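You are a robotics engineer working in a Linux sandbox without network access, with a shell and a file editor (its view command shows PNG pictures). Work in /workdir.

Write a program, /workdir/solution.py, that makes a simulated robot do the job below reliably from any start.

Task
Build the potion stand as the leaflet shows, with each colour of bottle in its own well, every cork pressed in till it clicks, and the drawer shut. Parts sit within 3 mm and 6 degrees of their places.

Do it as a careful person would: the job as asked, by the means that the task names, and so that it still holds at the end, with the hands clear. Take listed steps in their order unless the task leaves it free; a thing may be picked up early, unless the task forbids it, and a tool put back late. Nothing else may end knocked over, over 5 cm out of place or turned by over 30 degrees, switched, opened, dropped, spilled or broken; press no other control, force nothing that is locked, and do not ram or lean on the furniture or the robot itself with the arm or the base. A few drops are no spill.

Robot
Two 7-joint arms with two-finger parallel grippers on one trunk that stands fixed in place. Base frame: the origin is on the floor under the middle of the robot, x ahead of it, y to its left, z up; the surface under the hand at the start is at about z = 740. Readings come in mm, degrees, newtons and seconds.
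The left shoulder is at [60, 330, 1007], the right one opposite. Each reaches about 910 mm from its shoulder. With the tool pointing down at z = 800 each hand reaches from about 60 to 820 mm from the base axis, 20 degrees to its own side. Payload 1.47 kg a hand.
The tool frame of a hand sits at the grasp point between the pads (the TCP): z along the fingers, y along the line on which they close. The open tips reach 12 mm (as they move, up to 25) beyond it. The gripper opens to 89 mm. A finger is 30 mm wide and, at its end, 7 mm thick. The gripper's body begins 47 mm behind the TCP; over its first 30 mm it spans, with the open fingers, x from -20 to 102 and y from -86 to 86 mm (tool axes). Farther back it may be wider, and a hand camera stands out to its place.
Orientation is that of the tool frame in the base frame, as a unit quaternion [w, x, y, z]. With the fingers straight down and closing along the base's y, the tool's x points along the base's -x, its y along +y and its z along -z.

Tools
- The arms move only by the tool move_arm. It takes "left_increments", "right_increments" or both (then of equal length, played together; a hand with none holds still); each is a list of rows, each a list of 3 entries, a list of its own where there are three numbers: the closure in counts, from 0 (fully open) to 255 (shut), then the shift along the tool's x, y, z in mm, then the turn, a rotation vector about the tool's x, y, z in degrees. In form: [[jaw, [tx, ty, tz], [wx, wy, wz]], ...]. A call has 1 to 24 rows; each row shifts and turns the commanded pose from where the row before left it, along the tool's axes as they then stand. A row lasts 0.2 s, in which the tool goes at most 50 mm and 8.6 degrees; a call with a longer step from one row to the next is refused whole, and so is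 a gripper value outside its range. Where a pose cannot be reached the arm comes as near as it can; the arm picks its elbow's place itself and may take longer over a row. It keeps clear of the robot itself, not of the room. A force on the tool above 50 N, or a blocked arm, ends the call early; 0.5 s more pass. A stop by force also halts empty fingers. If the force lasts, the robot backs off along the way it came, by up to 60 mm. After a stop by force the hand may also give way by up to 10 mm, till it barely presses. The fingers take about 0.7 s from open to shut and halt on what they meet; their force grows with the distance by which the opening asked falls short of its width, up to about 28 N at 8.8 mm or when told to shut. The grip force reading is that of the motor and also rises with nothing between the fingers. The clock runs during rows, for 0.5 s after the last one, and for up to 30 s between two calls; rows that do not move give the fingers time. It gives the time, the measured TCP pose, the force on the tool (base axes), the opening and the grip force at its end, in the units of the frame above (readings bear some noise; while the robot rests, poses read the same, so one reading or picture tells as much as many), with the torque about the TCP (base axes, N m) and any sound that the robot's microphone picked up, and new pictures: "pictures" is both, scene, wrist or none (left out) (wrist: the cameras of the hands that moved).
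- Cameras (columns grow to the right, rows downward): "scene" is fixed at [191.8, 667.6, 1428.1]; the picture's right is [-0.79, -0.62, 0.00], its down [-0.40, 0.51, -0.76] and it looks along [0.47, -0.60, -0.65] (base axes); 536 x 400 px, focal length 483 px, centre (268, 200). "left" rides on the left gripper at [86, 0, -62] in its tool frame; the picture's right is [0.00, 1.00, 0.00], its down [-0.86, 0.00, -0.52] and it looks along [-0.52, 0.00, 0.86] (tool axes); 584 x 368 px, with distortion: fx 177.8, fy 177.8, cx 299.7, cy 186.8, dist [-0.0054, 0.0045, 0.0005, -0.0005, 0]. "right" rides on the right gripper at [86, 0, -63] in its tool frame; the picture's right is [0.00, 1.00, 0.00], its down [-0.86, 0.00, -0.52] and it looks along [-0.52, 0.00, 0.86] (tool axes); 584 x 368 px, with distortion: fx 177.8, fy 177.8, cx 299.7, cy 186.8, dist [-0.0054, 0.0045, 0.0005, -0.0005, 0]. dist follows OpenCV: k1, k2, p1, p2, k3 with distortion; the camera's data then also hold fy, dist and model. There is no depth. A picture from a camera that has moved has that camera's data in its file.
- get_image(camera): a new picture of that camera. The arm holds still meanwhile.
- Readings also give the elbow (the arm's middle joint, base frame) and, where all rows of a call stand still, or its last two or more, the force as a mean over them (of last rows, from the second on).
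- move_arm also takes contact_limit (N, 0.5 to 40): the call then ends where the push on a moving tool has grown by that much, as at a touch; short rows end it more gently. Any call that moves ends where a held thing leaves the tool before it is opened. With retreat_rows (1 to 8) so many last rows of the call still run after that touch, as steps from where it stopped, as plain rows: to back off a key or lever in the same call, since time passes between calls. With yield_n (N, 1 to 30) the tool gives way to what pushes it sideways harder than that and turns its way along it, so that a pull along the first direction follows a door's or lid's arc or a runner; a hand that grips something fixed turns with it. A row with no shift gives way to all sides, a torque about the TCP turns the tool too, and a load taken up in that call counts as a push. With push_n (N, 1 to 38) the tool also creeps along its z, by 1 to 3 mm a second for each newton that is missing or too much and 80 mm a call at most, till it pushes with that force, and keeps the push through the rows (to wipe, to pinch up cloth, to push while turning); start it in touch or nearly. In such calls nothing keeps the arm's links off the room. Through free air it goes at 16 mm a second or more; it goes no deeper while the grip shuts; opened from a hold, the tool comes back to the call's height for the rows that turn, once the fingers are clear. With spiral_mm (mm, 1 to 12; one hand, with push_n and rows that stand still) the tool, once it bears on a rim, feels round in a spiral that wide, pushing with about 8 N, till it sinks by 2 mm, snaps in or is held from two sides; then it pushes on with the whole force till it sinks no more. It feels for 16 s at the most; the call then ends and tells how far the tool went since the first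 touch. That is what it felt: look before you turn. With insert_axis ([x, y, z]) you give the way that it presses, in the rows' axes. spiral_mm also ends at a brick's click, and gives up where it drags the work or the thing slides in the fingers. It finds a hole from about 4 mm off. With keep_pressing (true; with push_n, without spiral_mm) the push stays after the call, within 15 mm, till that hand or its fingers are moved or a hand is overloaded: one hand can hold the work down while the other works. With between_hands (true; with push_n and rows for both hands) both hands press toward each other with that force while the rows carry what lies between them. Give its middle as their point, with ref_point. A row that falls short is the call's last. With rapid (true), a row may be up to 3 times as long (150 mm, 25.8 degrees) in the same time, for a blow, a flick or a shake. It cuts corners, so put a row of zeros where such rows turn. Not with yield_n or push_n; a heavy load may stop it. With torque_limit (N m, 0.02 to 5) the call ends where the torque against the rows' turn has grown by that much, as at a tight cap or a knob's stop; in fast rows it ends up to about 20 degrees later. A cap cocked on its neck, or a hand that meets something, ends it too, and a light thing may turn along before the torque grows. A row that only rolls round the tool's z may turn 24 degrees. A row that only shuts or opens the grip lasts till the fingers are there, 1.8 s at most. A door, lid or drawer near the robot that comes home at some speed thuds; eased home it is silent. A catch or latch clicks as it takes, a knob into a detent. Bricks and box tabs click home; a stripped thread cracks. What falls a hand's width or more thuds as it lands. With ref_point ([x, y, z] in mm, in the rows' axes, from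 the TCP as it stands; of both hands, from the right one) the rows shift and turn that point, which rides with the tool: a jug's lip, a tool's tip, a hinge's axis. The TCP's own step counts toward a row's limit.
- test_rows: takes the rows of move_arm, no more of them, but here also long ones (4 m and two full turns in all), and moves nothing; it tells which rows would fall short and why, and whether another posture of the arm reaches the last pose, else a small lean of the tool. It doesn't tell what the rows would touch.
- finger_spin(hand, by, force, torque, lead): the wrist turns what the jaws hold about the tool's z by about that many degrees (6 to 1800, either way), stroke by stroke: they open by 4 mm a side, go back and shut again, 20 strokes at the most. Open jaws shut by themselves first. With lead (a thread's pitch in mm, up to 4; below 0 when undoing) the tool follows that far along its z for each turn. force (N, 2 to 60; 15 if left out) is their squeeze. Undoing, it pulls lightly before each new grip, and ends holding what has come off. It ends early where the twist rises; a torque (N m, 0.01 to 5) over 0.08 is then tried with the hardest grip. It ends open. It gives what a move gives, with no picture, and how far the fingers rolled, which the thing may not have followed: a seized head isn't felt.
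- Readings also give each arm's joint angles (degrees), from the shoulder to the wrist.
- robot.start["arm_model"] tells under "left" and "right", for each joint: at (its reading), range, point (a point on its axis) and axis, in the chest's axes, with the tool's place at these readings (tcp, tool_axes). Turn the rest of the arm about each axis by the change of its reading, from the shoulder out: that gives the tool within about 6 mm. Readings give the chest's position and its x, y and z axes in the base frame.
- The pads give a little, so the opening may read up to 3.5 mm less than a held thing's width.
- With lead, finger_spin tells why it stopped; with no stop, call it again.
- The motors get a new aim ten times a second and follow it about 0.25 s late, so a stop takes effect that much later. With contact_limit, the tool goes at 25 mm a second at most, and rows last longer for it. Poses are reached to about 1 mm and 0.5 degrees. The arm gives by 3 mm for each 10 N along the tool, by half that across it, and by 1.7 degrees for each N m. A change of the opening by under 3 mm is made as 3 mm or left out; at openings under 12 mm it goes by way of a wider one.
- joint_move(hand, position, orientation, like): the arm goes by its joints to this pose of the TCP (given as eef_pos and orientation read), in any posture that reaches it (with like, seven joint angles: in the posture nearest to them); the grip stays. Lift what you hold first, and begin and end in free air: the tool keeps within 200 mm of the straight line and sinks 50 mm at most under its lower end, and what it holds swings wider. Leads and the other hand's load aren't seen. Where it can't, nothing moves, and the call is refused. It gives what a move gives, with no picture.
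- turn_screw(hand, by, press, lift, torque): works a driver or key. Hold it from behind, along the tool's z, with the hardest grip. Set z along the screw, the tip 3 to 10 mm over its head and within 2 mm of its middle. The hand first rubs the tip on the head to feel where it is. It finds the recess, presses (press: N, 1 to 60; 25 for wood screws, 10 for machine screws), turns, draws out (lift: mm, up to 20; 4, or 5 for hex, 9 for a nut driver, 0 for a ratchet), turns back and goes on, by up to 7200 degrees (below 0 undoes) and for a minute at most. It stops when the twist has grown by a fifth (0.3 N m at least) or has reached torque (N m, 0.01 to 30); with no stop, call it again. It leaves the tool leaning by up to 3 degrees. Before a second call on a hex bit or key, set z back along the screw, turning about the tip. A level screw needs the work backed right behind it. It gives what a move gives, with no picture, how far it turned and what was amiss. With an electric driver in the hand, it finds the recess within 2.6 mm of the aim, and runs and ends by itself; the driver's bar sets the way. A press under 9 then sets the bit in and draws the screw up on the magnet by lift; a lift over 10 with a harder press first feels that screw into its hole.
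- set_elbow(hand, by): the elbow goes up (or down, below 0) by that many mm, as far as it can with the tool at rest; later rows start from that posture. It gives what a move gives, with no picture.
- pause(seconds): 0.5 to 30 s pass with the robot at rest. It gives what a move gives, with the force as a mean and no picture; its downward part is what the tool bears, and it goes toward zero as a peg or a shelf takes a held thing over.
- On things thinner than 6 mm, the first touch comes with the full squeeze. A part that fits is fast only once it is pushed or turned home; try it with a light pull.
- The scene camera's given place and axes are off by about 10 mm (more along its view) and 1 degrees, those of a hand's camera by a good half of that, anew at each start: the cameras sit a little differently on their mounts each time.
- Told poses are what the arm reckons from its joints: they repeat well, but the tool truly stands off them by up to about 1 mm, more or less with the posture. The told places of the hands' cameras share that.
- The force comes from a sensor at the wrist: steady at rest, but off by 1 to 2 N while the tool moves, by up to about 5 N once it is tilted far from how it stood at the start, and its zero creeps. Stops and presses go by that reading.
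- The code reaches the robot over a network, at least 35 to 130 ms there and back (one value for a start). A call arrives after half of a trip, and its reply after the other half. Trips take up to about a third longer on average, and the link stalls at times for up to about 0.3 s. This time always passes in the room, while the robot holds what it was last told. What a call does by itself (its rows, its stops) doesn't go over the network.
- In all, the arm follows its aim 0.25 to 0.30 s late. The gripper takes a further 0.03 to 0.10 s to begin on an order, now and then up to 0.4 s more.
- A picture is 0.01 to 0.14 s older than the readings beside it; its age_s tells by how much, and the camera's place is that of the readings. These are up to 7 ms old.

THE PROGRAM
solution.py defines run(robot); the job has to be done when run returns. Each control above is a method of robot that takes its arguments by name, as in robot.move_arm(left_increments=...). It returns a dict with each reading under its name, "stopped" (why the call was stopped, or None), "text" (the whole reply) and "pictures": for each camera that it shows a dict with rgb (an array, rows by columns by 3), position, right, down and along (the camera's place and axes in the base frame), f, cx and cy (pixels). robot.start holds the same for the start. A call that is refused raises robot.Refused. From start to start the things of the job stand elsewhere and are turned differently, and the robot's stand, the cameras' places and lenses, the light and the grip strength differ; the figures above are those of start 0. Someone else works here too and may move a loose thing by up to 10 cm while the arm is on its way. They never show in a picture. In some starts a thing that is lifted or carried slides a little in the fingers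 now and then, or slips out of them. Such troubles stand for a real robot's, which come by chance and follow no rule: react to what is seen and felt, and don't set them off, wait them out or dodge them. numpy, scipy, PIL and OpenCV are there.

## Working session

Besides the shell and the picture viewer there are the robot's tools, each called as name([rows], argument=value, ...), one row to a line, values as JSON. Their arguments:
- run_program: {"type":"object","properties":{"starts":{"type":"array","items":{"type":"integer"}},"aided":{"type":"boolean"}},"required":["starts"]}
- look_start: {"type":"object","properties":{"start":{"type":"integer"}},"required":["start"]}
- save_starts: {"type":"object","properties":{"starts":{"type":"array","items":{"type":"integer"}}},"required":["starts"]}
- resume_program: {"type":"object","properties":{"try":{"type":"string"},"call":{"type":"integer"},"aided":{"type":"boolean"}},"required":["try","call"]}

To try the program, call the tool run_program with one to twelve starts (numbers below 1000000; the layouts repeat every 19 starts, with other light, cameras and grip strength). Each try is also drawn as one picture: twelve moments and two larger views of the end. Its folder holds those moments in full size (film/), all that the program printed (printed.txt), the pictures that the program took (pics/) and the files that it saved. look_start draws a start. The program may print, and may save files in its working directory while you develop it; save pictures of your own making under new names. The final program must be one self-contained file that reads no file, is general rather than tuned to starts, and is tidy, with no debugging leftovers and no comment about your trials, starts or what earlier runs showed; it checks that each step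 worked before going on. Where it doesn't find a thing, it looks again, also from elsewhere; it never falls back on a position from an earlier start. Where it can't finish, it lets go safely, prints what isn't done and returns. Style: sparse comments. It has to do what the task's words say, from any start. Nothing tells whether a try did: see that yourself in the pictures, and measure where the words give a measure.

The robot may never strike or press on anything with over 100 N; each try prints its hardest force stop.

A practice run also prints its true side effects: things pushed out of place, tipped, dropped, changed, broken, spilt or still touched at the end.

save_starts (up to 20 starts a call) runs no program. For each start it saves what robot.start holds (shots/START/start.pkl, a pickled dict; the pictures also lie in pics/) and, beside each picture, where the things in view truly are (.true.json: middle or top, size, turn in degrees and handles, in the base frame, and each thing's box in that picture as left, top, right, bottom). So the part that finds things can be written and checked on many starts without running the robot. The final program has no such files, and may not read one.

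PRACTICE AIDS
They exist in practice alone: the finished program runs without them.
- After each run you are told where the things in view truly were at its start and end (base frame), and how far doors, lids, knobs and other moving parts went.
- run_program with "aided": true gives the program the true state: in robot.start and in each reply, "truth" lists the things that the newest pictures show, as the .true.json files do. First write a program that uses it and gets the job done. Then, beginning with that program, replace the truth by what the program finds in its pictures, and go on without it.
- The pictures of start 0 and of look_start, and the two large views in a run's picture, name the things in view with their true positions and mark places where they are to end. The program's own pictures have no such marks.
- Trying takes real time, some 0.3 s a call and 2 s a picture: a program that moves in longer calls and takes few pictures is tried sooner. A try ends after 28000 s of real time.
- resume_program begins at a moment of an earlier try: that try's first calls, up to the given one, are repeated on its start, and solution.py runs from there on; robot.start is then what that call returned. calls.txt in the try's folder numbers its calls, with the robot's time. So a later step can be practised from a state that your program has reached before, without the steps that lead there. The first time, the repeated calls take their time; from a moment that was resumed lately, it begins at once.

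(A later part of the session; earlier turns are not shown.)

```bash
cd /workdir && sed -n 1921,2250p solution.py
```

```text
    def in_the_way(self, thing):
        """Loose parts that lie on the way to a part's seat."""
        goal, way = self.goal(thing)
        path = joined(*[placed(thing.shape.boxes, moved(goal, way * t)) for t in (0, 0.5, 1)])
        return [t for t in self.loose() if t is not thing and box_gap(t.boxes(), path) < 4]

    # -------------------------------------------------------------- handling

    def approach(self, stance, pose, q):
        self.stance = stance
        self.make_room(stance.hand, stance.q)
        self.travel(stance.hand, pose, q)

    def pick(self, thing, stance):
        hand, believed = stance.hand, thing.pose
        hand.open(stance.opening)
        self.approach(stance, stance.off, stance.q[1])
        self.confirm(thing, self.look(hand))
        self.grasp(thing, stance, thing.pose @ inv(believed), stance.obstacles)
        hand.go(moved(hand.aimed, stance.way), 6)

    def grasp(self, thing, stance, correction, obstacles):
        hand, grip, goal = stance.hand, stance.grip, correction @ stance.pose
        if box_gap(placed(hand.boxes(stance.opening, grip.width), goal), obstacles) < -0.5:
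            raise Trouble(f"the {thing.name} lies otherwise than was thought")
        hand.go(goal @ shift(z=-32))
        if not hand.line(goal, contact_limit=6) and gap(hand.pose, goal)[0] > 4:
            hand.line(goal @ shift(z=-45))
            self.lose(thing)
            raise Trouble(f"the fingers met something at the {thing.name}")
        hand.open(0)
        if not max(grip.width - 4, 0.3 * grip.width) < hand.opening < grip.width + 2.5:
            hand.open(stance.opening + 4)
            hand.line(goal @ shift(z=-45))
            self.lose(thing)
            raise Trouble(f"the fingers missed the {thing.name}")
        slip = untwist(inv(correction @ stance.at @ grip.pose) @ hand.pose) * (1, 0, 1, 0, 1, 0)
        thing.pose = hand.pose @ inv(grip.pose @ twist(slip))
        hand.take(thing, grip.seats)

    def hand_over(self, giver):
        """Passes the held part to the other hand; says whether there was a way."""
        thing, taker, hold = giver.load, self.other(giver), self.held_grip(giver)
        pairs = (meeting(giver, hold, taker, grip, self.board.pose[2, 3], self.obstacles([thing]))
                 for _, grip in self.takers(giver, hold, thing)[:5])
        give, take = next((pair for pair in pairs if pair), (None, None))
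        if give is None:
            return False
        self.approach(give, give.pose, give.q[0])
        self.stance = take
        taker.open(take.opening)
        self.travel(taker, take.off, take.q[1], may_park=False)
        fit = self.fit_part([self.look(h) for h in self.hands], thing, self.solids([thing]))
        if fit.support > 0.42:
            thing.pose, giver.grip = fit.pose, inv(giver.pose) @ fit.pose
        self.grasp(thing, take, thing.pose @ inv(take.at), giver.solid())
        self.release(give)
        return True

    @staticmethod
    def release(stance):
        hand = stance.hand
        hand.let_go()
        hand.open(max(stance.opening, hand.opening + 4))
        hand.go(hand.aimed @ shift(z=-45), 10)

    def set_down(self, stance):
        hand, thing = stance.hand, stance.hand.load
        goal = moved(stance.at @ inv(hand.grip), stance.rise * UP)
        self.approach(stance, moved(goal, stance.way), stance.q[2])
        hand.line(moved(goal, -3 * UP), 2.5, contact_limit=2.5)
        self.release(stance)
        thing.lost = True

    def drag(self, thing):
        """Draws a part that no grip reaches toward free room, under the shut fingertips; says if there was a way."""
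        boxes, solids, obstacles = thing.boxes(), self.solids([thing]), self.obstacles([thing])
        above = corners(boxes).mean(0) + 200 * UP
        top = above - min(200, first_hit(above, -UP[None], boxes)[0]) * UP

        def room(way):
            gaps = [box_gap(placed(boxes, frame(way * t)), solids) for t in (0.15, 0.4, 0.7, 1)]
            return gaps[-1] + 3 * min(0, *gaps) + min(0, carry(inv(self.board.pose), top + way)[0] + 170)

        for way in sorted([turn("z", a) @ (45, 0, 0) for a in range(0, 360, 15)], key=room, reverse=True)[:6]:
            _, stance = best_stance([Stance(hand, touch, frame(top), way, obstacles, [2])
                                     for hand, touch in product(self.hands, TOUCHES)])
            if stance and room(way) > 0:
                hand = stance.hand
                hand.open(0)
                self.approach(stance, stance.off, stance.q[1])
                self.confirm(thing, self.look(hand))
                thing.lost, thing.moves = True, thing.moves + 1
                if not hand.line(moved(stance.pose, -5 * UP), 3, contact_limit=2):
                    hand.line(moved(hand.aimed, -2.3 * UP))
                    hand.line(moved(hand.aimed, way), 1.9, contact_limit=7)
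                hand.go(hand.aimed @ shift(z=-45))
                return True
        return False

    def insert(self, stance):
        """Lines the held part up by eye, then feels for its seat with light touches."""
        hand, thing = stance.hand, stance.hand.load
        variant, out, engaged = inv(self.goal(thing)[0]) @ stance.at, unit(stance.way), self.engagement(thing)

        def final():
            return self.goal(thing)[0] @ variant @ inv(hand.grip)

        before = moved(final(), stance.way)
        higher = self.straight(hand, stance.q[2], before, moved(before, 15 * UP), hand.boxes(), stance.obstacles, 0)
        self.approach(stance, *((before, stance.q[2]) if higher is None else (moved(before, 15 * UP), higher)))
        idle = hand.force
        for attempt in range(6):
            if attempt % 2 == 0:
                self.watch(self.other(hand), thing, final(), afresh=attempt > 0)
            if not self.measure(thing):
                self.watch(self.other(hand), thing, final())
                self.measure(thing)
            for _ in range(3):
                if box_gap(placed(hand.boxes(), final()), self.around_seat(thing)) < -1:
                    raise Trouble(f"the {thing.name} has shifted too far in the fingers")
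                hover = moved(final(), (engaged + 4) * out)
                distance, angle = gap(hand.pose, hover)
                if distance < 2.5 and angle < 1.5:
                    break
                if distance > 45:
                    raise Trouble("the stand has been moved")
                if distance > 8:
                    hand.go(moved(hover, 7 * out), 5, contact_limit=6)
                hand.line(hover, 3, contact_limit=4)
                self.measure(thing)
            if self.feel(hand, final(), out, engaged, attempt, idle):
                if not self.measure(thing) or self.deep_enough(thing, inv(variant), out):
                    return
            hand.go(moved(hand.aimed, (engaged + 4 - (hand.aimed - final())[:3, 3] @ out) * out), 5)
        hand.seats = thing.shape is SIDE and not hand.failed_near(stance.pose)
        raise Trouble(f"the {thing.name} won't go in")

    def deep_enough(self, thing, variant, out):
        short = carry(thing.pose @ variant - self.goal(thing)[0], JOINTS[thing.shape]) @ out
        return short.max() < 3

    def feel(self, hand, goal, out, level, attempt, idle):
        """Light touches on a widening spiral. Each keeps the depth gained so far, and gives way to a sideways push."""
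        thing, top = hand.load, level
        for k in range(6):
            radius, angle = (0.22 + 0.07 * attempt) * np.sqrt(k), 2.4 * (k + 6 * attempt)
            a, b, c = radius * np.array([np.cos(angle), np.sin(angle), 0.5 * np.sin(2.2 * angle)])
            nudge = (0, a, b / 2, 0, 0, 0) if thing is self.drawer else (a, b, 0, 0, 0, c)
            nudged = goal @ hand.grip @ twist(nudge) @ inv(hand.grip)
            hand.go(moved(nudged, (level + 3) * out))
            if hand.line(moved(nudged, 1.0 * out), 0.95, contact_limit=2 if thing is self.drawer else 3):
                hand.line(moved(nudged, -1.5 * out), 1, contact_limit=5)
            level = min(top, (hand.pose[:3, 3] - goal[:3, 3]) @ out)
            if level < min(2.2, top - 1):
                return True
            aside = np.cross(out, np.cross(hand.force - idle, out))
            if np.linalg.norm(aside) > 1.5:
                goal = moved(goal, np.clip(0.22 * aside, -0.8, 0.8))
        return False

    def shove(self, thing, out, room):
        """Pushes a part home with the shut fingers; says if it clicked."""
        target, obstacles = self.target(thing), self.around_seat(thing)
        options = [s for hand, grip in product(self.hands, PUSHES[thing.shape])
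                   for s in stances(hand, grip, thing.shape, target, room * out, obstacles, [2])]
        _, stance = best_stance(options, 4)
        if stance is None:
            raise Trouble(f"no way to push the {thing.name}")
        hand, clicks = stance.hand, stance.hand.clicks
        hand.open(0)
        self.approach(stance, moved(stance.pose, room * out), stance.q[2])
        if thing is self.drawer:
            hand.line(moved(stance.pose, -0.7 * out), 2, contact_limit=10)
        elif not hand.line(moved(stance.pose, -6 * out), 2, contact_limit=3) and gap(hand.pose, stance.pose)[0] < 7:
            hand.press(-out, 46)
        hand.go(moved(stance.pose, 12 * out))
        hand.go(hand.aimed @ shift(z=-35))
        hand.open(30)
        return hand.clicks > clicks

    # -------------------------------------------------------------- the steps

    def move_aside(self, thing):
        detour = self.detour(thing)
        if detour:
            self.pick(thing, detour.pick)
            self.set_down(detour.put)
            thing.moves += 1
        return detour is not None

    @staticmethod
    def held_grip(hand):
        return Grip(inv(hand.grip) @ shift(z=tip_reach(hand.width)), hand.width, 0, hand.seats)

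    def carry_on(self, hand):
        """Seats the held part; if this grip won't do for that, hands it over or sets it down."""
        thing = hand.load
        _, put = best_stance(stances(hand, self.held_grip(hand), thing.shape, *self.goal(thing),
                                     self.around_seat(thing), (9, 4)))
        if put and hand.seats:
            self.seat(thing, put)
        elif thing.shape in ROUND:
            self.put_away(hand)
        elif not self.hand_over(hand):
            self.seat(thing, put) if put else self.put_away(hand)

    def fetch(self, thing):
        """Picks a loose part up, or first moves what hinders that."""
        hindering = self.in_the_way(thing) + (self.shut_in() if thing.shape not in ROUND else [])
        for other in hindering:
            if other.moves < 3 and (self.move_aside(other) or (other.shape is CORK and self.drag(other))):
                return
        plan = self.plan(thing)
        if plan.pick:
            self.pick(thing, plan.pick)
            self.seat(thing, plan.put)
            return
        if (thing.shape in ROUND or (thing is self.drawer and thing.pose[2, 2] > 0.95)) and self.move_aside(thing):
            return
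        stance = None if thing.shape in ROUND else self.relay(thing)
        if stance:
            self.pick(thing, stance)
        elif thing.shape is BOTTLE or not self.drag(thing):
            gaps = {t: box_gap(t.boxes(), thing.boxes(), 60) for t in self.loose() if t is not thing and t.moves < 3}
            if not any(self.move_aside(t) for t in sorted(gaps, key=gaps.get)[:2] if gaps[t] < 60):
                thing.lost, thing.tries = True, thing.tries + 6
                raise Trouble(f"no grip for the {thing.name}")

    def advance(self, thing):
        """Takes a part one stage nearer to its seat."""
        holder = next((h for h in self.hands if h.load), None)
        if holder:
            return self.carry_on(holder) if holder.load is thing else self.put_away(holder)
        if thing.placed:
            return self.settle(thing)
        if thing.shape is CORK:
            self.choose_cork(thing)
        missing = next((t for t in self.parts if t.lost and t.pose is not None), thing)
        return self.seek(missing) if missing.lost else self.fetch(thing)

    def choose_cork(self, cork):
        """Any cork fits any bottle: takes the handiest of those that lie about."""
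        corks = [c for c in self.loose() if c.shape is CORK]
        if corks:
            best = min(corks, key=lambda c: self.plan(cork, c.pose, [c]).cost)
            cork.pose, cork.lost, best.pose, best.lost = best.pose, best.lost, cork.pose, cork.lost

    def put_away(self, hand):
        """Sets the held part down as it rests best, or else just as it is held."""
        thing, obstacles = hand.load, self.obstacles([hand.load])
        places, lowest = list(self.free_places(thing)), corners(thing.boxes()).min(0)[2]
        height = self.board.pose[2, 3] + 0.5 + thing.pose[2, 3] - lowest
        as_held = [frame((*poses[0][:2, 3], height), thing.pose[:3, :3]) for poses in places]
        twins = [spin("z", a) for a in range(0, 360, 30 if thing.shape in ROUND else 360)]
        groups = [[pose @ twin for pose in poses for twin in twins] for poses in places] + [as_held]
        for rises, poses in product(((0, 1.5, 4), (10, 25)), groups):
            options = [Stance(hand, self.held_grip(hand), at, 30 * UP, obstacles, (9, 4), rises) for at in poses]
            _, stance = best_stance(options)
            if stance:
                return self.set_down(stance)
        raise Trouble(f"no place to set the {thing.name} down")

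    def seat(self, thing, stance):
        self.insert(stance)
        self.release(stance)
        thing.pose, thing.placed = self.goal(thing)[0], True

    def sits(self, thing):
        error = untwist(inv(self.target(thing)) @ thing.pose)
        return np.linalg.norm(error[:3]) < 2.2 and np.linalg.norm(error[3:5]) < 5

    def settle(self, thing):
        """Pushes a part home where it needs that, and checks that it sits."""
        if thing is self.drawer:
            self.shove(thing, -self.base.pose[:3, 0], 36)
        if thing.shape is CORK and self.shove(thing, UP, 14):
            thing.pose, thing.done = self.target(thing), True
            return
        for hand in None, *self.hands:
            if hand:
                self.watch(hand, thing)
            seen = self.measure(thing)
            if seen and self.sits(thing):
                thing.done = thing.shape is not CORK
                thing.tries += 4 * (not thing.done)
                return
        thing.placed, thing.lost = seen and thing is self.drawer, not seen
        raise Trouble(f"the {thing.name} doesn't sit right")

    def finish(self, thing):
        while not thing.done and thing.tries < 30 and all(host.done for host in thing.hosts):
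            thing.tries, self.stance = thing.tries + 1, None
            try:
                self.advance(thing)
            except Exception as trouble:
                print(trouble)
                thing.tries += 1
                if self.stance:
                    self.stance.hand.failures.append(self.stance.pose)

    def build(self):
        self.get_bearings()
        self.take_stock()
        for thing in self.parts:
            self.finish(thing)

    def leave(self):
        """Sets down what the hands hold, at worst on whatever is under them, and takes them clear."""
        for way, hand in product((self.put_away, self.put_away, Hand.lower), self.hands):
            if hand.load:
                with suppress(Trouble):
                    way(hand)
        if not self.board.lost:
            self.park(*self.hands, *self.hands)


def run(robot):
    builder = Builder(robot)
    try:
        builder.build()
    except Trouble as trouble:
        print(trouble)
    finally:
        builder.leave()
    undone = [thing.name for thing in builder.parts if not thing.done]
    print("Not in place: " + ", ".join(undone) if undone else "The potion stand is built.")
```

run_program(starts=[55,56,57,58,59,60,61,62], aided=false)

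```text
start 55: the program ran to its end; ended at 1159 s after 849 calls; force stops 0; side effects: none; picture: runs/031_start55/film.png
truly, at the start (base frame, mm): potion stand base middle [588.0, 52.0, 757.0], turned -90.0 degrees; stepped side middle [619.0, 187.0, 830.0], turned 0.0 degrees; stepped side middle [617.0, -83.0, 830.0], turned 0.0 degrees; three-well shelf middle [441.0, -207.0, 760.0], turned -90.0 degrees; two-well shelf middle [516.0, -207.0, 760.0], turned -90.0 degrees; potions sign middle [666.0, -203.0, 766.0], turned -90.0 degrees; herb drawer middle [591.0, -203.0, 762.0], turned -90.0 degrees; potion bottle middle [533.0, 206.0, 769.0], turned 103.0 degrees; potion bottle middle [555.0, 384.0, 769.0], turned 32.0 degrees; potion bottle middle [708.0, 300.0, 769.0], turned 32.0 degrees; potion bottle middle [360.0, 396.0, 751.0], turned 99.0 degrees; potion bottle middle [350.0, 263.0, 751.0], turned 90.0 degrees; cork middle [498.0, 163.0, 753.0], turned 100.0 degrees; cork middle [668.0, 280.0, 753.0], turned 78.0 degrees; cork middle [654.0, 340.0, 753.0], turned -135.0 degrees; cork middle [404.0, 168.0, 753.0], turned -148.0 degrees
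truly, at the end (base frame, mm): potion stand base middle [589.0, 52.0, 757.0], turned -90.0 degrees; stepped side middle [590.0, 113.0, 836.0], turned 0.0 degrees; stepped side middle [589.0, -11.0, 836.0], turned 0.0 degrees; three-well shelf middle [562.0, 51.0, 799.0], turned -90.0 degrees; two-well shelf middle [604.0, 51.0, 839.0], turned -90.0 degrees; potions sign middle [632.0, 51.0, 917.0], turned -90.0 degrees; herb drawer middle [555.0, 52.0, 776.0], turned -90.0 degrees; potion bottle middle [563.0, 87.0, 821.0], turned -177.0 degrees; potion bottle middle [562.0, 51.0, 821.0], turned -50.0 degrees; potion bottle middle [562.0, 15.0, 821.0], turned 108.0 degrees; potion bottle middle [605.0, 71.0, 861.0], turned -160.0 degrees; potion bottle middle [604.0, 32.0, 861.0], turned -160.0 degrees; cork middle [562.0, 15.0, 847.0], turned -177.0 degrees; cork middle [562.0, 51.0, 847.0], turned -144.0 degrees; cork middle [563.0, 87.0, 847.0], turned 84.0 degrees; cork middle [605.0, 71.0, 887.0], turned -173.0 degrees
The potion stand is built.

start 56: the program ran to its end; ended at 1152 s after 853 calls; force stops 0; side effects: none; picture: runs/031_start56/film.png
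truly, at the start (base frame, mm): potion stand base middle [509.0, -87.0, 757.0], turned -88.0 degrees; stepped side middle [534.0, 49.0, 830.0], turned 2.0 degrees; stepped side middle [545.0, -220.0, 830.0], turned 2.0 degrees; three-well shelf middle [375.0, -352.0, 760.0], turned -88.0 degrees; two-well shelf middle [450.0, -349.0, 760.0], turned -88.0 degrees; potions sign middle [599.0, -338.0, 766.0], turned -88.0 degrees; herb drawer middle [529.0, -402.0, 762.0], turned -87.0 degrees; potion bottle middle [519.0, 233.0, 769.0], turned 72.0 degrees; potion bottle middle [337.0, 115.0, 769.0], turned 161.0 degrees; potion bottle middle [323.0, 244.0, 769.0], turned -64.0 degrees; potion bottle middle [410.0, 67.0, 769.0], turned -168.0 degrees; potion bottle middle [458.0, 188.0, 769.0], turned -126.0 degrees; cork middle [382.0, 162.0, 753.0], turned 84.0 degrees; cork middle [547.0, 110.0, 753.0], turned 110.0 degrees; cork middle [315.0, 174.0, 753.0], turned 1.0 degrees; cork middle [509.0, 195.0, 753.0], turned 46.0 degrees
truly, at the end (base frame, mm): potion stand base middle [513.0, -86.0, 757.0], turned -88.0 degrees; stepped side middle [511.0, -24.0, 836.0], turned 2.0 degrees; stepped side middle [515.0, -148.0, 836.0], turned 2.0 degrees; three-well shelf middle [485.0, -87.0, 799.0], turned -88.0 degrees; two-well shelf middle [527.0, -85.0, 839.0], turned -88.0 degrees; potions sign middle [555.0, -84.0, 917.0], turned -88.0 degrees; herb drawer middle [479.0, -87.0, 776.0], turned -88.0 degrees; potion bottle middle [485.0, -50.0, 821.0], turned -28.0 degrees; potion bottle middle [486.0, -87.0, 821.0], turned 30.0 degrees; potion bottle middle [487.0, -122.0, 821.0], turned -158.0 degrees; potion bottle middle [527.0, -65.0, 861.0], turned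 89.0 degrees; potion bottle middle [528.0, -105.0, 861.0], turned 137.0 degrees; cork middle [528.0, -105.0, 887.0], turned 164.0 degrees; cork middle [487.0, -122.0, 847.0], turned 166.0 degrees; cork middle [485.0, -50.0, 847.0], turned 125.0 degrees; cork middle [527.0, -65.0, 887.0], turned 130.0 degrees
The potion stand is built.

start 57: the program ran to its end; ended at 1288 s after 887 calls; force stops 0; side effects: none; picture: runs/031_start57/film.png
truly, at the start (base frame, mm): potion stand base middle [675.0, 23.0, 757.0], turned -87.0 degrees; stepped side middle [698.0, 159.0, 830.0], turned 3.0 degrees; stepped side middle [711.0, -110.0, 830.0], turned 3.0 degrees; three-well shelf middle [542.0, -244.0, 760.0], turned -87.0 degrees; two-well shelf middle [617.0, -240.0, 760.0], turned -87.0 degrees; potions sign middle [767.0, -228.0, 766.0], turned -87.0 degrees; herb drawer middle [520.0, -57.0, 762.0], turned 59.0 degrees; potion bottle middle [580.0, 221.0, 769.0], turned 6.0 degrees; potion bottle middle [767.0, 275.0, 769.0], turned -134.0 degrees; potion bottle middle [639.0, 240.0, 769.0], turned -83.0 degrees; potion bottle middle [428.0, 313.0, 751.0], turned 98.0 degrees; potion bottle middle [500.0, 190.0, 769.0], turned 74.0 degrees; cork middle [738.0, 208.0, 753.0], turned 105.0 degrees; cork middle [611.0, 397.0, 747.0], turned 108.0 degrees; cork middle [700.0, 394.0, 748.0], turned 38.0 degrees; cork middle [467.0, 356.0, 753.0], turned -101.0 degrees
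truly, at the end (base frame, mm): potion stand base middle [677.0, 23.0, 757.0], turned -87.0 degrees; stepped side middle [674.0, 85.0, 836.0], turned 3.0 degrees; stepped side middle [680.0, -39.0, 836.0], turned 3.0 degrees; three-well shelf middle [649.0, 21.0, 799.0], turned -87.0 degrees; two-well shelf middle [691.0, 24.0, 839.0], turned -87.0 degrees; potions sign middle [719.0, 25.0, 917.0], turned -87.0 degrees; herb drawer middle [643.0, 21.0, 776.0], turned -87.0 degrees; potion bottle middle [648.0, 57.0, 821.0], turned 45.0 degrees; potion bottle middle [650.0, 21.0, 821.0], turned -80.0 degrees; potion bottle middle [652.0, -15.0, 821.0], turned 21.0 degrees; potion bottle middle [690.0, 44.0, 861.0], turned -154.0 degrees; potion bottle middle [692.0, 4.0, 861.0], turned 173.0 degrees; cork middle [652.0, -15.0, 847.0], turned 172.0 degrees; cork middle [648.0, 57.0, 847.0], turned -11.0 degrees; cork middle [650.0, 21.0, 847.0], turned -167.0 degrees; cork middle [690.0, 44.0, 887.0], turned -162.0 degrees
the fingers missed the green bottle
The potion stand is built.

start 58: the program ran to its end; ended at 1418 s after 1020 calls; force stops 0; side effects: none; picture: runs/031_start58/film.png
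truly, at the start (base frame, mm): potion stand base middle [578.0, -104.0, 757.0], turned -88.0 degrees; stepped side middle [603.0, 32.0, 830.0], turned 2.0 degrees; stepped side middle [612.0, -238.0, 830.0], turned 2.0 degrees; three-well shelf middle [442.0, -369.0, 760.0], turned -88.0 degrees; two-well shelf middle [517.0, -366.0, 760.0], turned -88.0 degrees; potions sign middle [667.0, -356.0, 766.0], turned -88.0 degrees; herb drawer middle [592.0, -358.0, 762.0], turned -88.0 degrees; potion bottle middle [643.0, 208.0, 769.0], turned 179.0 degrees; potion bottle middle [538.0, 78.0, 769.0], turned -100.0 degrees; potion bottle middle [375.0, 215.0, 769.0], turned 54.0 degrees; potion bottle middle [550.0, 239.0, 769.0], turned 75.0 degrees; potion bottle middle [389.0, 54.0, 769.0], turned -112.0 degrees; cork middle [448.0, 163.0, 753.0], turned 129.0 degrees; cork middle [479.0, 3.0, 753.0], turned -4.0 degrees; cork middle [354.0, 263.0, 747.0], turned -66.0 degrees; cork middle [501.0, 136.0, 753.0], turned 77.0 degrees
truly, at the end (base frame, mm): potion stand base middle [581.0, -102.0, 757.0], turned -88.0 degrees; stepped side middle [579.0, -40.0, 836.0], turned 2.0 degrees; stepped side middle [583.0, -164.0, 836.0], turned 2.0 degrees; three-well shelf middle [554.0, -103.0, 799.0], turned -88.0 degrees; two-well shelf middle [596.0, -101.0, 839.0], turned -88.0 degrees; potions sign middle [624.0, -101.0, 917.0], turned -88.0 degrees; herb drawer middle [547.0, -104.0, 776.0], turned -88.0 degrees; potion bottle middle [553.0, -67.0, 821.0], turned -162.0 degrees; potion bottle middle [554.0, -103.0, 821.0], turned -176.0 degrees; potion bottle middle [555.0, -139.0, 821.0], turned 3.0 degrees; potion bottle middle [595.0, -81.0, 861.0],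 turned 16.0 degrees; potion bottle middle [597.0, -122.0, 861.0], turned 132.0 degrees; cork middle [554.0, -103.0, 847.0], turned 167.0 degrees; cork middle [597.0, -122.0, 887.0], turned 175.0 degrees; cork middle [555.0, -139.0, 847.0], turned 177.0 degrees; cork middle [595.0, -81.0, 887.0], turned 171.0 degrees
the cork of the green bottle lies otherwise than was thought
the cork of the red bottle has shifted too far in the fingers
The potion stand is built.

start 59: the program ran to its end; ended at 1289 s after 896 calls; force stops 0; side effects: none; picture: runs/031_start59/film.png
truly, at the start (base frame, mm): potion stand base middle [480.0, -121.0, 757.0], turned -89.0 degrees; stepped side middle [506.0, 15.0, 830.0], turned 1.0 degrees; stepped side middle [513.0, -255.0, 830.0], turned 1.0 degrees; three-well shelf middle [341.0, -384.0, 760.0], turned -89.0 degrees; two-well shelf middle [416.0, -382.0, 760.0], turned -89.0 degrees; potions sign middle [566.0, -374.0, 766.0], turned -89.0 degrees; herb drawer middle [491.0, -375.0, 762.0], turned -89.0 degrees; potion bottle middle [397.0, 12.0, 769.0], turned 151.0 degrees; potion bottle middle [283.0, 161.0, 769.0], turned -64.0 degrees; potion bottle middle [247.0, 22.0, 751.0], turned -91.0 degrees; potion bottle middle [312.0, 267.0, 763.0], turned 169.0 degrees; potion bottle middle [284.0, 220.0, 769.0], turned -146.0 degrees; cork middle [413.0, 223.0, 753.0], turned -11.0 degrees; cork middle [501.0, 169.0, 753.0], turned 61.0 degrees; cork middle [366.0, 117.0, 753.0], turned -151.0 degrees; cork middle [589.0, 141.0, 753.0], turned 46.0 degrees
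truly, at the end (base frame, mm): potion stand base middle [482.0, -120.0, 757.0], turned -89.0 degrees; stepped side middle [481.0, -58.0, 836.0], turned 1.0 degrees; stepped side middle [484.0, -182.0, 836.0], turned 1.0 degrees; three-well shelf middle [455.0, -121.0, 799.0], turned -89.0 degrees; two-well shelf middle [497.0, -120.0, 839.0], turned -89.0 degrees; potions sign middle [525.0, -119.0, 917.0], turned -89.0 degrees; herb drawer middle [448.0, -121.0, 776.0], turned -89.0 degrees; potion bottle middle [454.0, -84.0, 821.0], turned -87.0 degrees; potion bottle middle [455.0, -120.0, 821.0], turned -99.0 degrees; potion bottle middle [456.0, -157.0, 821.0], turned 123.0 degrees; potion bottle middle [497.0, -100.0, 861.0], turned 110.0 degrees; potion bottle middle [498.0, -139.0, 861.0], turned 127.0 degrees; cork middle [456.0, -157.0, 847.0], turned -177.0 degrees; cork middle [497.0, -100.0, 887.0], turned 168.0 degrees; cork middle [455.0, -120.0, 847.0], turned -168.0 degrees; cork middle [498.0, -139.0, 887.0], turned 147.0 degrees
the drawer slipped out of the right hand
The potion stand is built.

start 60: the program ran to its end; ended at 2386 s after 1643 calls; force stops 0; side effects: none; picture: runs/031_start60/film.png
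truly, at the start (base frame, mm): potion stand base middle [508.0, 25.0, 757.0], turned -94.0 degrees; stepped side middle [548.0, 157.0, 830.0], turned -4.0 degrees; stepped side middle [527.0, -112.0, 830.0], turned -4.0 degrees; three-well shelf middle [343.0, -223.0, 760.0], turned -94.0 degrees; two-well shelf middle [418.0, -229.0, 760.0], turned -94.0 degrees; potions sign middle [567.0, -235.0, 766.0], turned -94.0 degrees; herb drawer middle [493.0, -229.0, 762.0], turned -94.0 degrees; potion bottle middle [469.0, 424.0, 751.0], turned -7.0 degrees; potion bottle middle [454.0, 281.0, 769.0], turned 134.0 degrees; potion bottle middle [597.0, 217.0, 769.0], turned -163.0 degrees; potion bottle middle [388.0, 378.0, 769.0], turned 135.0 degrees; potion bottle middle [477.0, 216.0, 769.0], turned -43.0 degrees; cork middle [424.0, 191.0, 753.0], turned -2.0 degrees; cork middle [338.0, 297.0, 753.0], turned 16.0 degrees; cork middle [378.0, 317.0, 753.0], turned 90.0 degrees; cork middle [595.0, 355.0, 753.0], turned -42.0 degrees
truly, at the end (base frame, mm): potion stand base middle [509.0, 25.0, 757.0], turned -95.0 degrees; stepped side middle [514.0, 86.0, 836.0], turned -5.0 degrees; stepped side middle [504.0, -37.0, 836.0], turned -5.0 degrees; three-well shelf middle [482.0, 26.0, 799.0], turned -95.0 degrees; two-well shelf middle [524.0, 23.0, 839.0], turned -95.0 degrees; potions sign middle [552.0, 21.0, 917.0], turned -95.0 degrees; herb drawer middle [475.0, 27.0, 776.0], turned -95.0 degrees; potion bottle middle [485.0, 62.0, 821.0], turned -156.0 degrees; potion bottle middle [482.0, 26.0, 821.0], turned -70.0 degrees; potion bottle middle [479.0, -9.0, 821.0], turned -45.0 degrees; potion bottle middle [526.0, 43.0, 861.0], turned -61.0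 degrees; potion bottle middle [523.0, 3.0, 861.0], turned -149.0 degrees; cork middle [482.0, 26.0, 847.0], turned 140.0 degrees; cork middle [526.0, 43.0, 887.0], turned 159.0 degrees; cork middle [485.0, 62.0, 847.0], turned 156.0 degrees; cork middle [523.0, 3.0, 887.0], turned 176.0 degrees
the cork of the pink bottle doesn't sit right
the cork of the red bottle isn't where it was
the cork of the red bottle isn't to be found
the cork of the blue bottle isn't to be found
the cork of the blue bottle isn't to be found
the cork of the blue bottle isn't to be found
Not in place: cork of the blue bottle

start 61: the program ran to its end; ended at 1179 s after 848 calls; force stops 0; side effects: none; picture: runs/031_start61/film.png
truly, at the start (base frame, mm): potion stand base middle [632.0, 23.0, 757.0], turned -90.0 degrees; stepped side middle [662.0, 158.0, 830.0], turned 0.0 degrees; stepped side middle [663.0, -112.0, 830.0], turned 0.0 degrees; three-well shelf middle [488.0, -237.0, 760.0], turned -90.0 degrees; two-well shelf middle [563.0, -237.0, 760.0], turned -90.0 degrees; potions sign middle [713.0, -232.0, 766.0], turned -90.0 degrees; herb drawer middle [638.0, -232.0, 762.0], turned -90.0 degrees; potion bottle middle [438.0, 344.0, 769.0], turned -179.0 degrees; potion bottle middle [720.0, 216.0, 769.0], turned -12.0 degrees; potion bottle middle [570.0, 416.0, 751.0], turned 176.0 degrees; potion bottle middle [449.0, 186.0, 769.0], turned -175.0 degrees; potion bottle middle [557.0, 145.0, 769.0], turned 36.0 degrees; cork middle [505.0, 357.0, 753.0], turned -61.0 degrees; cork middle [438.0, 147.0, 753.0], turned -66.0 degrees; cork middle [700.0, 404.0, 747.0], turned 59.0 degrees; cork middle [492.0, 237.0, 753.0], turned -17.0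 degrees
truly, at the end (base frame, mm): potion stand base middle [634.0, 23.0, 757.0], turned -90.0 degrees; stepped side middle [634.0, 85.0, 836.0], turned 0.0 degrees; stepped side middle [634.0, -39.0, 836.0], turned 0.0 degrees; three-well shelf middle [606.0, 23.0, 799.0], turned -90.0 degrees; two-well shelf middle [648.0, 23.0, 839.0], turned -90.0 degrees; potions sign middle [677.0, 23.0, 917.0], turned -90.0 degrees; herb drawer middle [600.0, 23.0, 776.0], turned -90.0 degrees; potion bottle middle [607.0, 59.0, 821.0], turned -117.0 degrees; potion bottle middle [607.0, 23.0, 821.0], turned 9.0 degrees; potion bottle middle [607.0, -13.0, 821.0], turned 109.0 degrees; potion bottle middle [649.0, 43.0, 861.0], turned 83.0 degrees; potion bottle middle [649.0, 3.0, 861.0], turned 36.0 degrees; cork middle [607.0, 23.0, 847.0], turned -149.0 degrees; cork middle [649.0, 3.0, 887.0], turned -158.0 degrees; cork middle [607.0, -13.0, 847.0], turned 111.0 degrees; cork middle [649.0, 43.0, 887.0], turned 162.0 degrees
The potion stand is built.

start 62: the program ran to its end; ended at 1309 s after 939 calls; force stops 0; side effects: none; picture: runs/031_start62/film.png
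truly, at the start (base frame, mm): potion stand base middle [529.0, 72.0, 757.0], turned -91.0 degrees; stepped side middle [561.0, 207.0, 830.0], turned -1.0 degrees; stepped side middle [556.0, -63.0, 830.0], turned -1.0 degrees; three-well shelf middle [378.0, -185.0, 760.0], turned -91.0 degrees; two-well shelf middle [453.0, -186.0, 760.0], turned -91.0 degrees; potions sign middle [603.0, -184.0, 766.0], turned -91.0 degrees; herb drawer middle [520.0, -143.0, 762.0], turned -95.0 degrees; potion bottle middle [453.0, 195.0, 769.0], turned -25.0 degrees; potion bottle middle [414.0, 283.0, 769.0], turned -132.0 degrees; potion bottle middle [542.0, 335.0, 769.0], turned 174.0 degrees; potion bottle middle [567.0, 389.0, 769.0], turned -99.0 degrees; potion bottle middle [376.0, 427.0, 769.0], turned -162.0 degrees; cork middle [338.0, 257.0, 753.0], turned 35.0 degrees; cork middle [497.0, 249.0, 753.0], turned -14.0 degrees; cork middle [638.0, 390.0, 754.0], turned -85.0 degrees; cork middle [578.0, 442.0, 750.0], turned 69.0 degrees
truly, at the end (base frame, mm): potion stand base middle [530.0, 71.0, 757.0], turned -91.0 degrees; stepped side middle [531.0, 133.0, 836.0], turned -1.0 degrees; stepped side middle [529.0, 9.0, 836.0], turned -1.0 degrees; three-well shelf middle [503.0, 71.0, 799.0], turned -91.0 degrees; two-well shelf middle [545.0, 71.0, 839.0], turned -91.0 degrees; potions sign middle [573.0, 71.0, 917.0], turned -91.0 degrees; herb drawer middle [496.0, 72.0, 776.0], turned -91.0 degrees; potion bottle middle [504.0, 108.0, 821.0], turned -106.0 degrees; potion bottle middle [503.0, 71.0, 821.0], turned 66.0 degrees; potion bottle middle [503.0, 35.0, 821.0], turned -75.0 degrees; potion bottle middle [546.0, 91.0, 861.0], turned -176.0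 degrees; potion bottle middle [545.0, 51.0, 861.0], turned 7.0 degrees; cork middle [504.0, 108.0, 847.0], turned -166.0 degrees; cork middle [545.0, 51.0, 887.0], turned -147.0 degrees; cork middle [503.0, 71.0, 847.0], turned -126.0 degrees; cork middle [503.0, 35.0, 847.0], turned -95.0 degrees
the cork of the blue bottle isn't where it was
the fingers missed the cork of the blue bottle
The potion stand is built.
```

View /workdir/runs/031_start60/film.png

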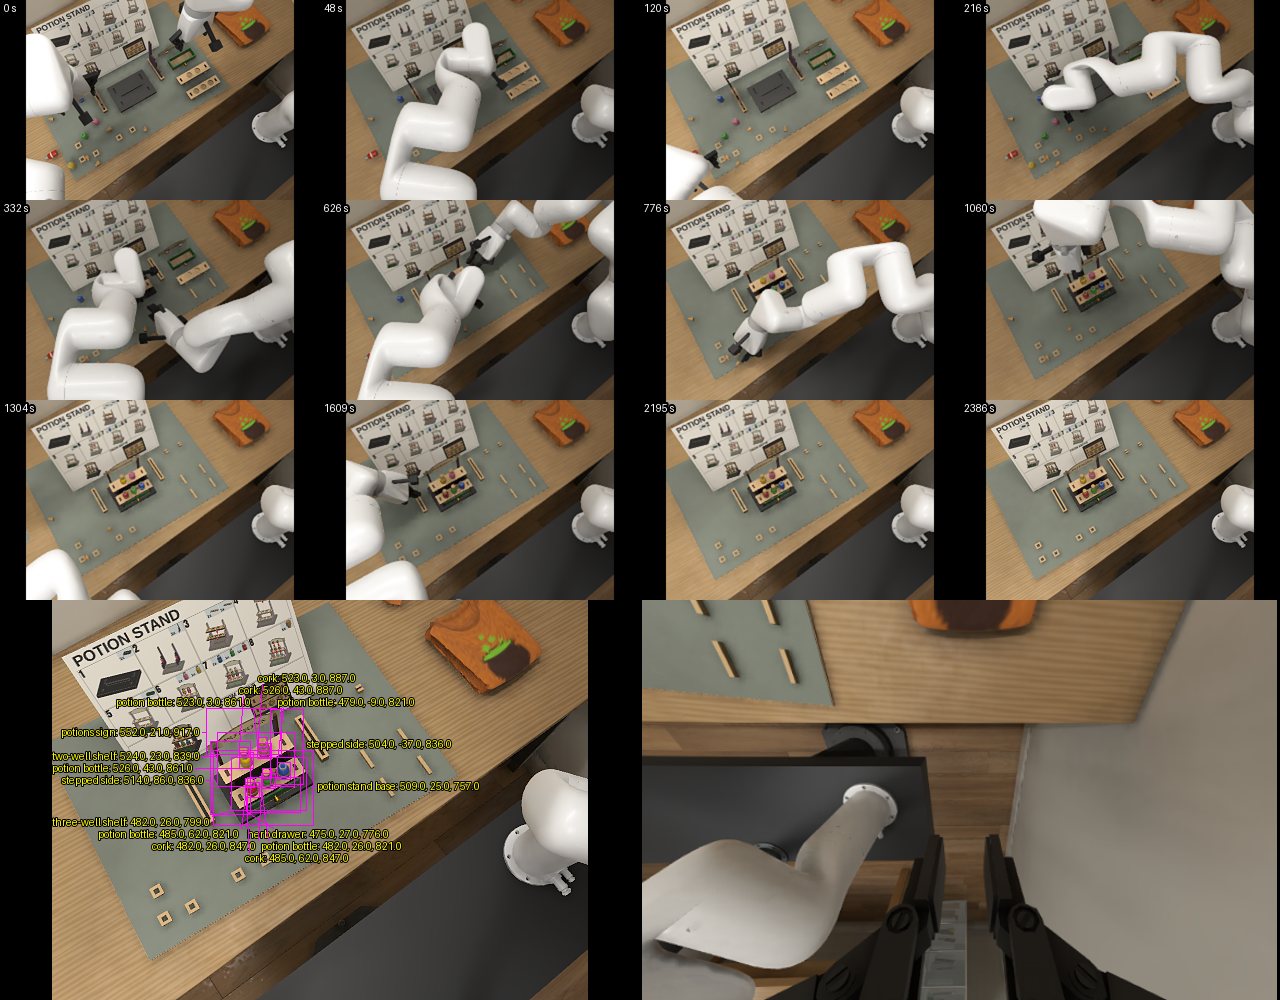

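```bash
cd /workdir && ls runs/031_start60 && ls runs/031_start60/pics | wc -l && cat runs/031_start60/printed.txt && head -c 1500 runs/031_start60/calls.txt; echo; cat tr.sh; cat t31.py; cat t63.py; cat d.py; cat harness.py
```

```text
calls.txt
film
film.png
pics
printed.txt
solution.py
602
the cork of the pink bottle doesn't sit right
the cork of the red bottle isn't where it was
the cork of the red bottle isn't to be found
the cork of the blue bottle isn't to be found
the cork of the blue bottle isn't to be found
the cork of the blue bottle isn't to be found
Not in place: cork of the blue bottle
1 1.4 s move_arm
2 1.5 s get_image
3 2.7 s move_arm
4 2.7 s get_image
5 4.0 s move_arm
6 4.0 s get_image
7 6.1 s move_arm
8 6.1 s get_image
9 7.1 s move_arm
10 7.2 s get_image
11 8.4 s move_arm
12 8.5 s get_image
13 15.8 s joint_move
14 17.6 s joint_move
15 19.3 s joint_move
16 21.0 s joint_move
17 22.7 s joint_move
18 24.4 s joint_move
19 26.1 s joint_move
20 27.1 s pause
21 27.1 s get_image
22 28.6 s joint_move
23 30.0 s joint_move
24 31.0 s pause
25 31.1 s get_image
26 33.1 s joint_move
27 34.8 s joint_move
28 36.5 s joint_move
29 37.5 s pause
30 39.1 s joint_move
31 40.8 s joint_move
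32 42.4 s joint_move
33 44.0 s joint_move
34 45.6 s joint_move
35 47.2 s joint_move
36 48.3 s pause
37 48.3 s get_image
38 50.1 s joint_move
39 51.9 s joint_move
40 53.6 s joint_move
41 55.4 s joint_move
42 57.1 s joint_move
43 58.8 s joint_move
44 59.9 s pause
45 59.9 s get_image
46 61.8 s joint_move
47 63.5 s joint_move
48 65.3 s joint_move
49 67.0 s joint_move
50 68.8 s joint_move
51 70.5 s joint_move
52 71.9 s move_arm
53 72.0 s get_image
54 73.6 s joint_move
55 75.8 s joint_move
56 76.8 s pause
57 78.5 s joint_move
58 80.2 s joint_move
59 82.0 s joint_move
60 83.8 s joint_move
61 84.8 s pause
62 84.9 s get_image
63 86.1 s move_arm
64 86.2 s get_image
65 87.9 s joint_move
66 89.6 s joint_move
67 91.3 s joint_move
68 92.9 s joint_move
69 94.5 s joint_move
70 96.1 s joint_move
71 97.1 s pause
72 97.2 s get_image
73 99.0 s joint_move
74 101.3 s joint_move
75 102.3 s pause
76 104.6 s joint_mo
#!/bin/sh
# tr.sh RUN [from-call] [to-call] : compact trace
awk -v a=${2:-0} -v b=${3:-99999} '{n=substr($1,2)+0} n>=a && n<=b' /workdir/runs/$1/trace.txt | sed -E 's/ +/ /g; s/\[ /[/g; s/ \]/]/g; s/-0\. /0 /g; s/-0\.\]/0]/g; s/([0-9])\. /\1 /g; s/([0-9])\.\]/\1]/g' | cut -c1-170
exec(open('d.py').read())
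run=sys.argv[1]; ims=[]
for n in map(int,sys.argv[3:]):
    b,th,V=at(run,n,'post','measure')
    for v in V:
        items=[(th.shape,th.pose)]+[(h.shape,h.pose) for h in th.hosts]
        ims.append(label(draw(v,items,scale=int(sys.argv[2]),others=b.solids([th,*th.hosts]),pad=22),n))
pack(ims,1500)
exec(open('d.py').read())
ims=[]
for c in sys.argv[2:]:
    run,n,name=c.split(':'); b,_,V=at(run,int(n),'post','look'); th=[t for t in b.things if t.name.startswith(name)][0]
    f=Fit(th.shape,th.pose,[1.5,1.5,.4,.5,.5,3]); V[0].wobble=Unknown([.3,.3,.3,.05,.05,.05]); Problem(V,[f],grown(b.solids([th]),1)).solve()
    _bi.print(c,f.support,f.seen,f.x)
    ims.append(label(draw(V[0],[(th.shape,f.pose)],scale=int(sys.argv[1]),others=b.solids([th]),pad=25),n))
    ims.append(label(draw(V[0],[],scale=1),n))
pack(ims,1500)
"""All dev helpers in one namespace: exec(open('d.py').read())"""
exec(open('/workdir/dev.py').read())
exec(compile(open('/workdir/harness.py').read(),'harness.py','exec'))
import io,contextlib,os
def stock(path,fresh=False):
    path='/workdir/runs/'+path; c=path+'/stock.pkl'; b=Builder(Tape(None,path))
    if fresh or not os.path.exists(c):
        b.calibrate(); V=b.take_stock()
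        pickle.dump(([(t.pose,t.lost) for t in b.things],[(h.mount.x,h.white) for h in b.hands]),open(c,'wb'))
    P,H=pickle.load(open(c,'rb'))[-2:]
    for t,p in zip(b.things,P): t.pose,t.lost=p
    for h,p in zip(b.hands,H): h.mount.x,h.white=getattr(p[0],'x',p[0]),p[1]
    return b
def replay(path,upto=None,quiet=True):
    """Replays a run up to a call; returns the Builder and the views taken."""
    seen=[]; keep=[]
    o1,o2=World.look,Builder.__init__
    def look(s,h): v=o1(s,h); seen.append(v); v.n=s.robot.n; return v
    def init(s,r): keep.append(s); o2(s,r)
    World.look,Builder.__init__=look,init
    try:
        with contextlib.redirect_stdout(io.StringIO() if quiet else sys.stdout): _run(Tape(None,'/workdir/runs/'+path,upto))
    except (EndOfLog,Trouble) as e: print(e)
    World.look,Builder.__init__=o1,o2
    return keep[0],seen
_logs={}
def getlog(path):
    if path not in _logs: _logs[path]=_load('/workdir/runs/'+path)
    return _logs[path]
def states(path):
    out=[]
    with open(f'/workdir/runs/{path}/states.pkl','rb') as f:
        while True:
            try: out.append(pickle.load(f))
            except Exception: return out
def at(path,n,when='post',kind=None):
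    """Builder, thing and views at the last measure/look up to call n."""
    S=[s for s in states(path) if s['n']<=n and kind in (None,s['kind'])][-1]; L=getlog(path); n=S['n']
    class R: start=_unpack(L[0]); Refused=_Refused
    b=Builder(R); by={t.name:t for t in b.things}
    for t,(nm,p,l,pl) in zip(b.things,S[when]): t.pose,t.lost,t.placed,t.done=p,l,pl,pl
    for h,(p,q,o,m,ld,w),wh in zip(b.hands,S['hands'],S['white']):
        h.pose,h.aimed,h.q,h.opening,h.mount.x,h.width,h.white=p,p,q,o,m,w,wh
        if ld: h.load,h.grip=by[ld],inv(p)@by[ld].pose
    V=[]
    for k,w in zip((n-1,n),S['wob']) if S['kind']=='measure' else [(n,np.zeros(6))]:
        h=getattr(b,L[k][1]['camera'])
        v=View(_unpack(L[k][2])['pictures'][h.side],h.mount,joined(h.own_blockers(h.pose),grown(b.other(h).solid(),1))); v.white=h.white
        if when=='post': v.wobble.x=w
        V.append(v)
    return b,by.get(S['thing']),V


# ================= development harness (not part of the final program)
import pickle as _pk, json as _js, os as _os, time as _tm, copy as _cp, traceback as _tb
np.set_printoptions(precision=2, suppress=True, linewidth=170, legacy="1.25")
def _pack(r):
    if not isinstance(r, dict) or not r.get('pictures'): return r
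    return dict(r, pictures={k: dict(p, rgb=cv2.imencode('.png', p['rgb'])[1]) for k, p in r['pictures'].items()})
def _unpack(r):
    if not isinstance(r, dict) or not r.get('pictures'): return r
    return dict(r, pictures={k: dict(p, rgb=cv2.imdecode(p['rgb'], 1)) for k, p in r['pictures'].items()})
def _load(path):
    out = []
    with open(path + '/log.pkl', 'rb') as f:
        while True:
            try: out.append(_pk.load(f))
            except Exception: return out
class EndOfLog(BaseException): pass
class _Refused(Exception): pass
class Tape:
    """Replays a log up to a call, then goes on with the live robot, recording."""
    def __init__(s, robot=None, path=None, upto=None):
        s.robot, s.n, s.clock = robot, 0, 0
        s.Refused = robot.Refused if robot else _Refused
        s.old = _load(path) if path else []
        if upto is not None: s.old = s.old[:upto + 1]
        s.start = _unpack(s.old[0]) if s.old else robot.start
        s.f = open('log.pkl', 'wb') if robot else None
        s.put(_pack(s.start))
    def put(s, x):
        if s.f: _pk.dump(x, s.f); s.f.flush()
    def __getattr__(s, name):
        def call(**kw):
            s.n += 1
            if s.n < len(s.old):
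                nm, k0, r = s.old[s.n]
                if nm != name or k0.get('hand', k0.get('camera')) != kw.get('hand', kw.get('camera')): raise EndOfLog(f'call {s.n}: log has {nm}, program wants {name}')
                s.put((nm, k0, r)); r = _unpack(r)
            elif s.robot is None: raise EndOfLog(f'end of log at {s.n}')
            else:
                try: r = getattr(s.robot, name)(**kw)
                except s.Refused as e: r = str(e)
                s.put((name, kw, _pack(r)))
            if isinstance(r, str): raise s.Refused(r)
            s.clock = r.get('clock', s.clock)
            return r
        return call
import builtins as _bi
TAPE = None
def print(*a, **k):
    _bi.print(f'[{TAPE.n} {TAPE.clock:.0f}s]' if TAPE else '', *[round(float(x), 2) if isinstance(x, (float, np.floating)) else x for x in a], flush=True, **k)
_LOG = None
def log(*a):
    global _LOG
    f = lambda x: round(float(x), 2) if isinstance(x, (float, np.floating)) else x.round(1) if isinstance(x, np.ndarray) else x
    if TAPE and TAPE.robot:
        _LOG = _LOG or open('trace.txt', 'w')
        _bi.print(f'[{TAPE.n} {TAPE.clock:.0f}s]', *map(f, a), file=_LOG, flush=True)
    else: _bi.print(*map(f, a))
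def sound(hand):
    return [l for l in hand.text.splitlines() if not l.startswith(("left", "right", "chest", "clock", "stopped in row"))]
def tell(s):
    z = s.pose[:3, 2]
    return f"{s.hand.side[0]} tilt{np.degrees(np.arccos(min(1, -z[2]))):.0f} az{np.degrees(np.arctan2(z[1], z[0])):.0f} cam{s.pose[2, 0]:.1f} room{s.room:.1f} +{s.opening - s.grip.width:.0f}"
_run = run
def run(robot):
    global TAPE
    cfg = _js.load(open('/workdir/devcfg.json'))
    resumed = robot.start.get('clock', 0) > 0
    TAPE = Tape(robot, '/workdir/runs/' + cfg['try'] if resumed else None, cfg['call'] if resumed else None)
    if _os.path.exists('/workdir/hook.py'): exec(open('/workdir/hook.py').read(), globals())
    t = _tm.time()
    try: _run(TAPE)
    except BaseException: _bi.print(_tb.format_exc())
    print('real time', _tm.time() - t, 'cpu', _tm.process_time())
_views = []
_om, _ol = Builder.measure, World.look
def _look(s, h):
    v = _ol(s, h); _views.append(v); del _views[:-2]
    _snap(s, 'look', h.side, _state(s), [])
    return v
def _state(s): return [(t.name, None if t.pose is None else t.pose.copy(), t.lost, t.placed) for t in s.things]
def _snap(s, kind, name, pre, wob):
    if TAPE and TAPE.robot:
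        with open('states.pkl', 'ab') as f:
            _pk.dump(dict(kind=kind, n=TAPE.n, thing=name, pre=pre, post=_state(s), wob=wob, white=[h.white for h in s.hands],
                          hands=[(h.pose, h.q, h.opening, h.mount.x, h.load and h.load.name, h.width) for h in s.hands]), f)
def _measure(s, thing, *a, **k):
    pre = _state(s)
    try: return _om(s, thing, *a, **k)
    finally: _snap(s, 'measure', thing and thing.name, pre, [v.wobble.x for v in _views])
World.look, Builder.measure = _look, _measure
```

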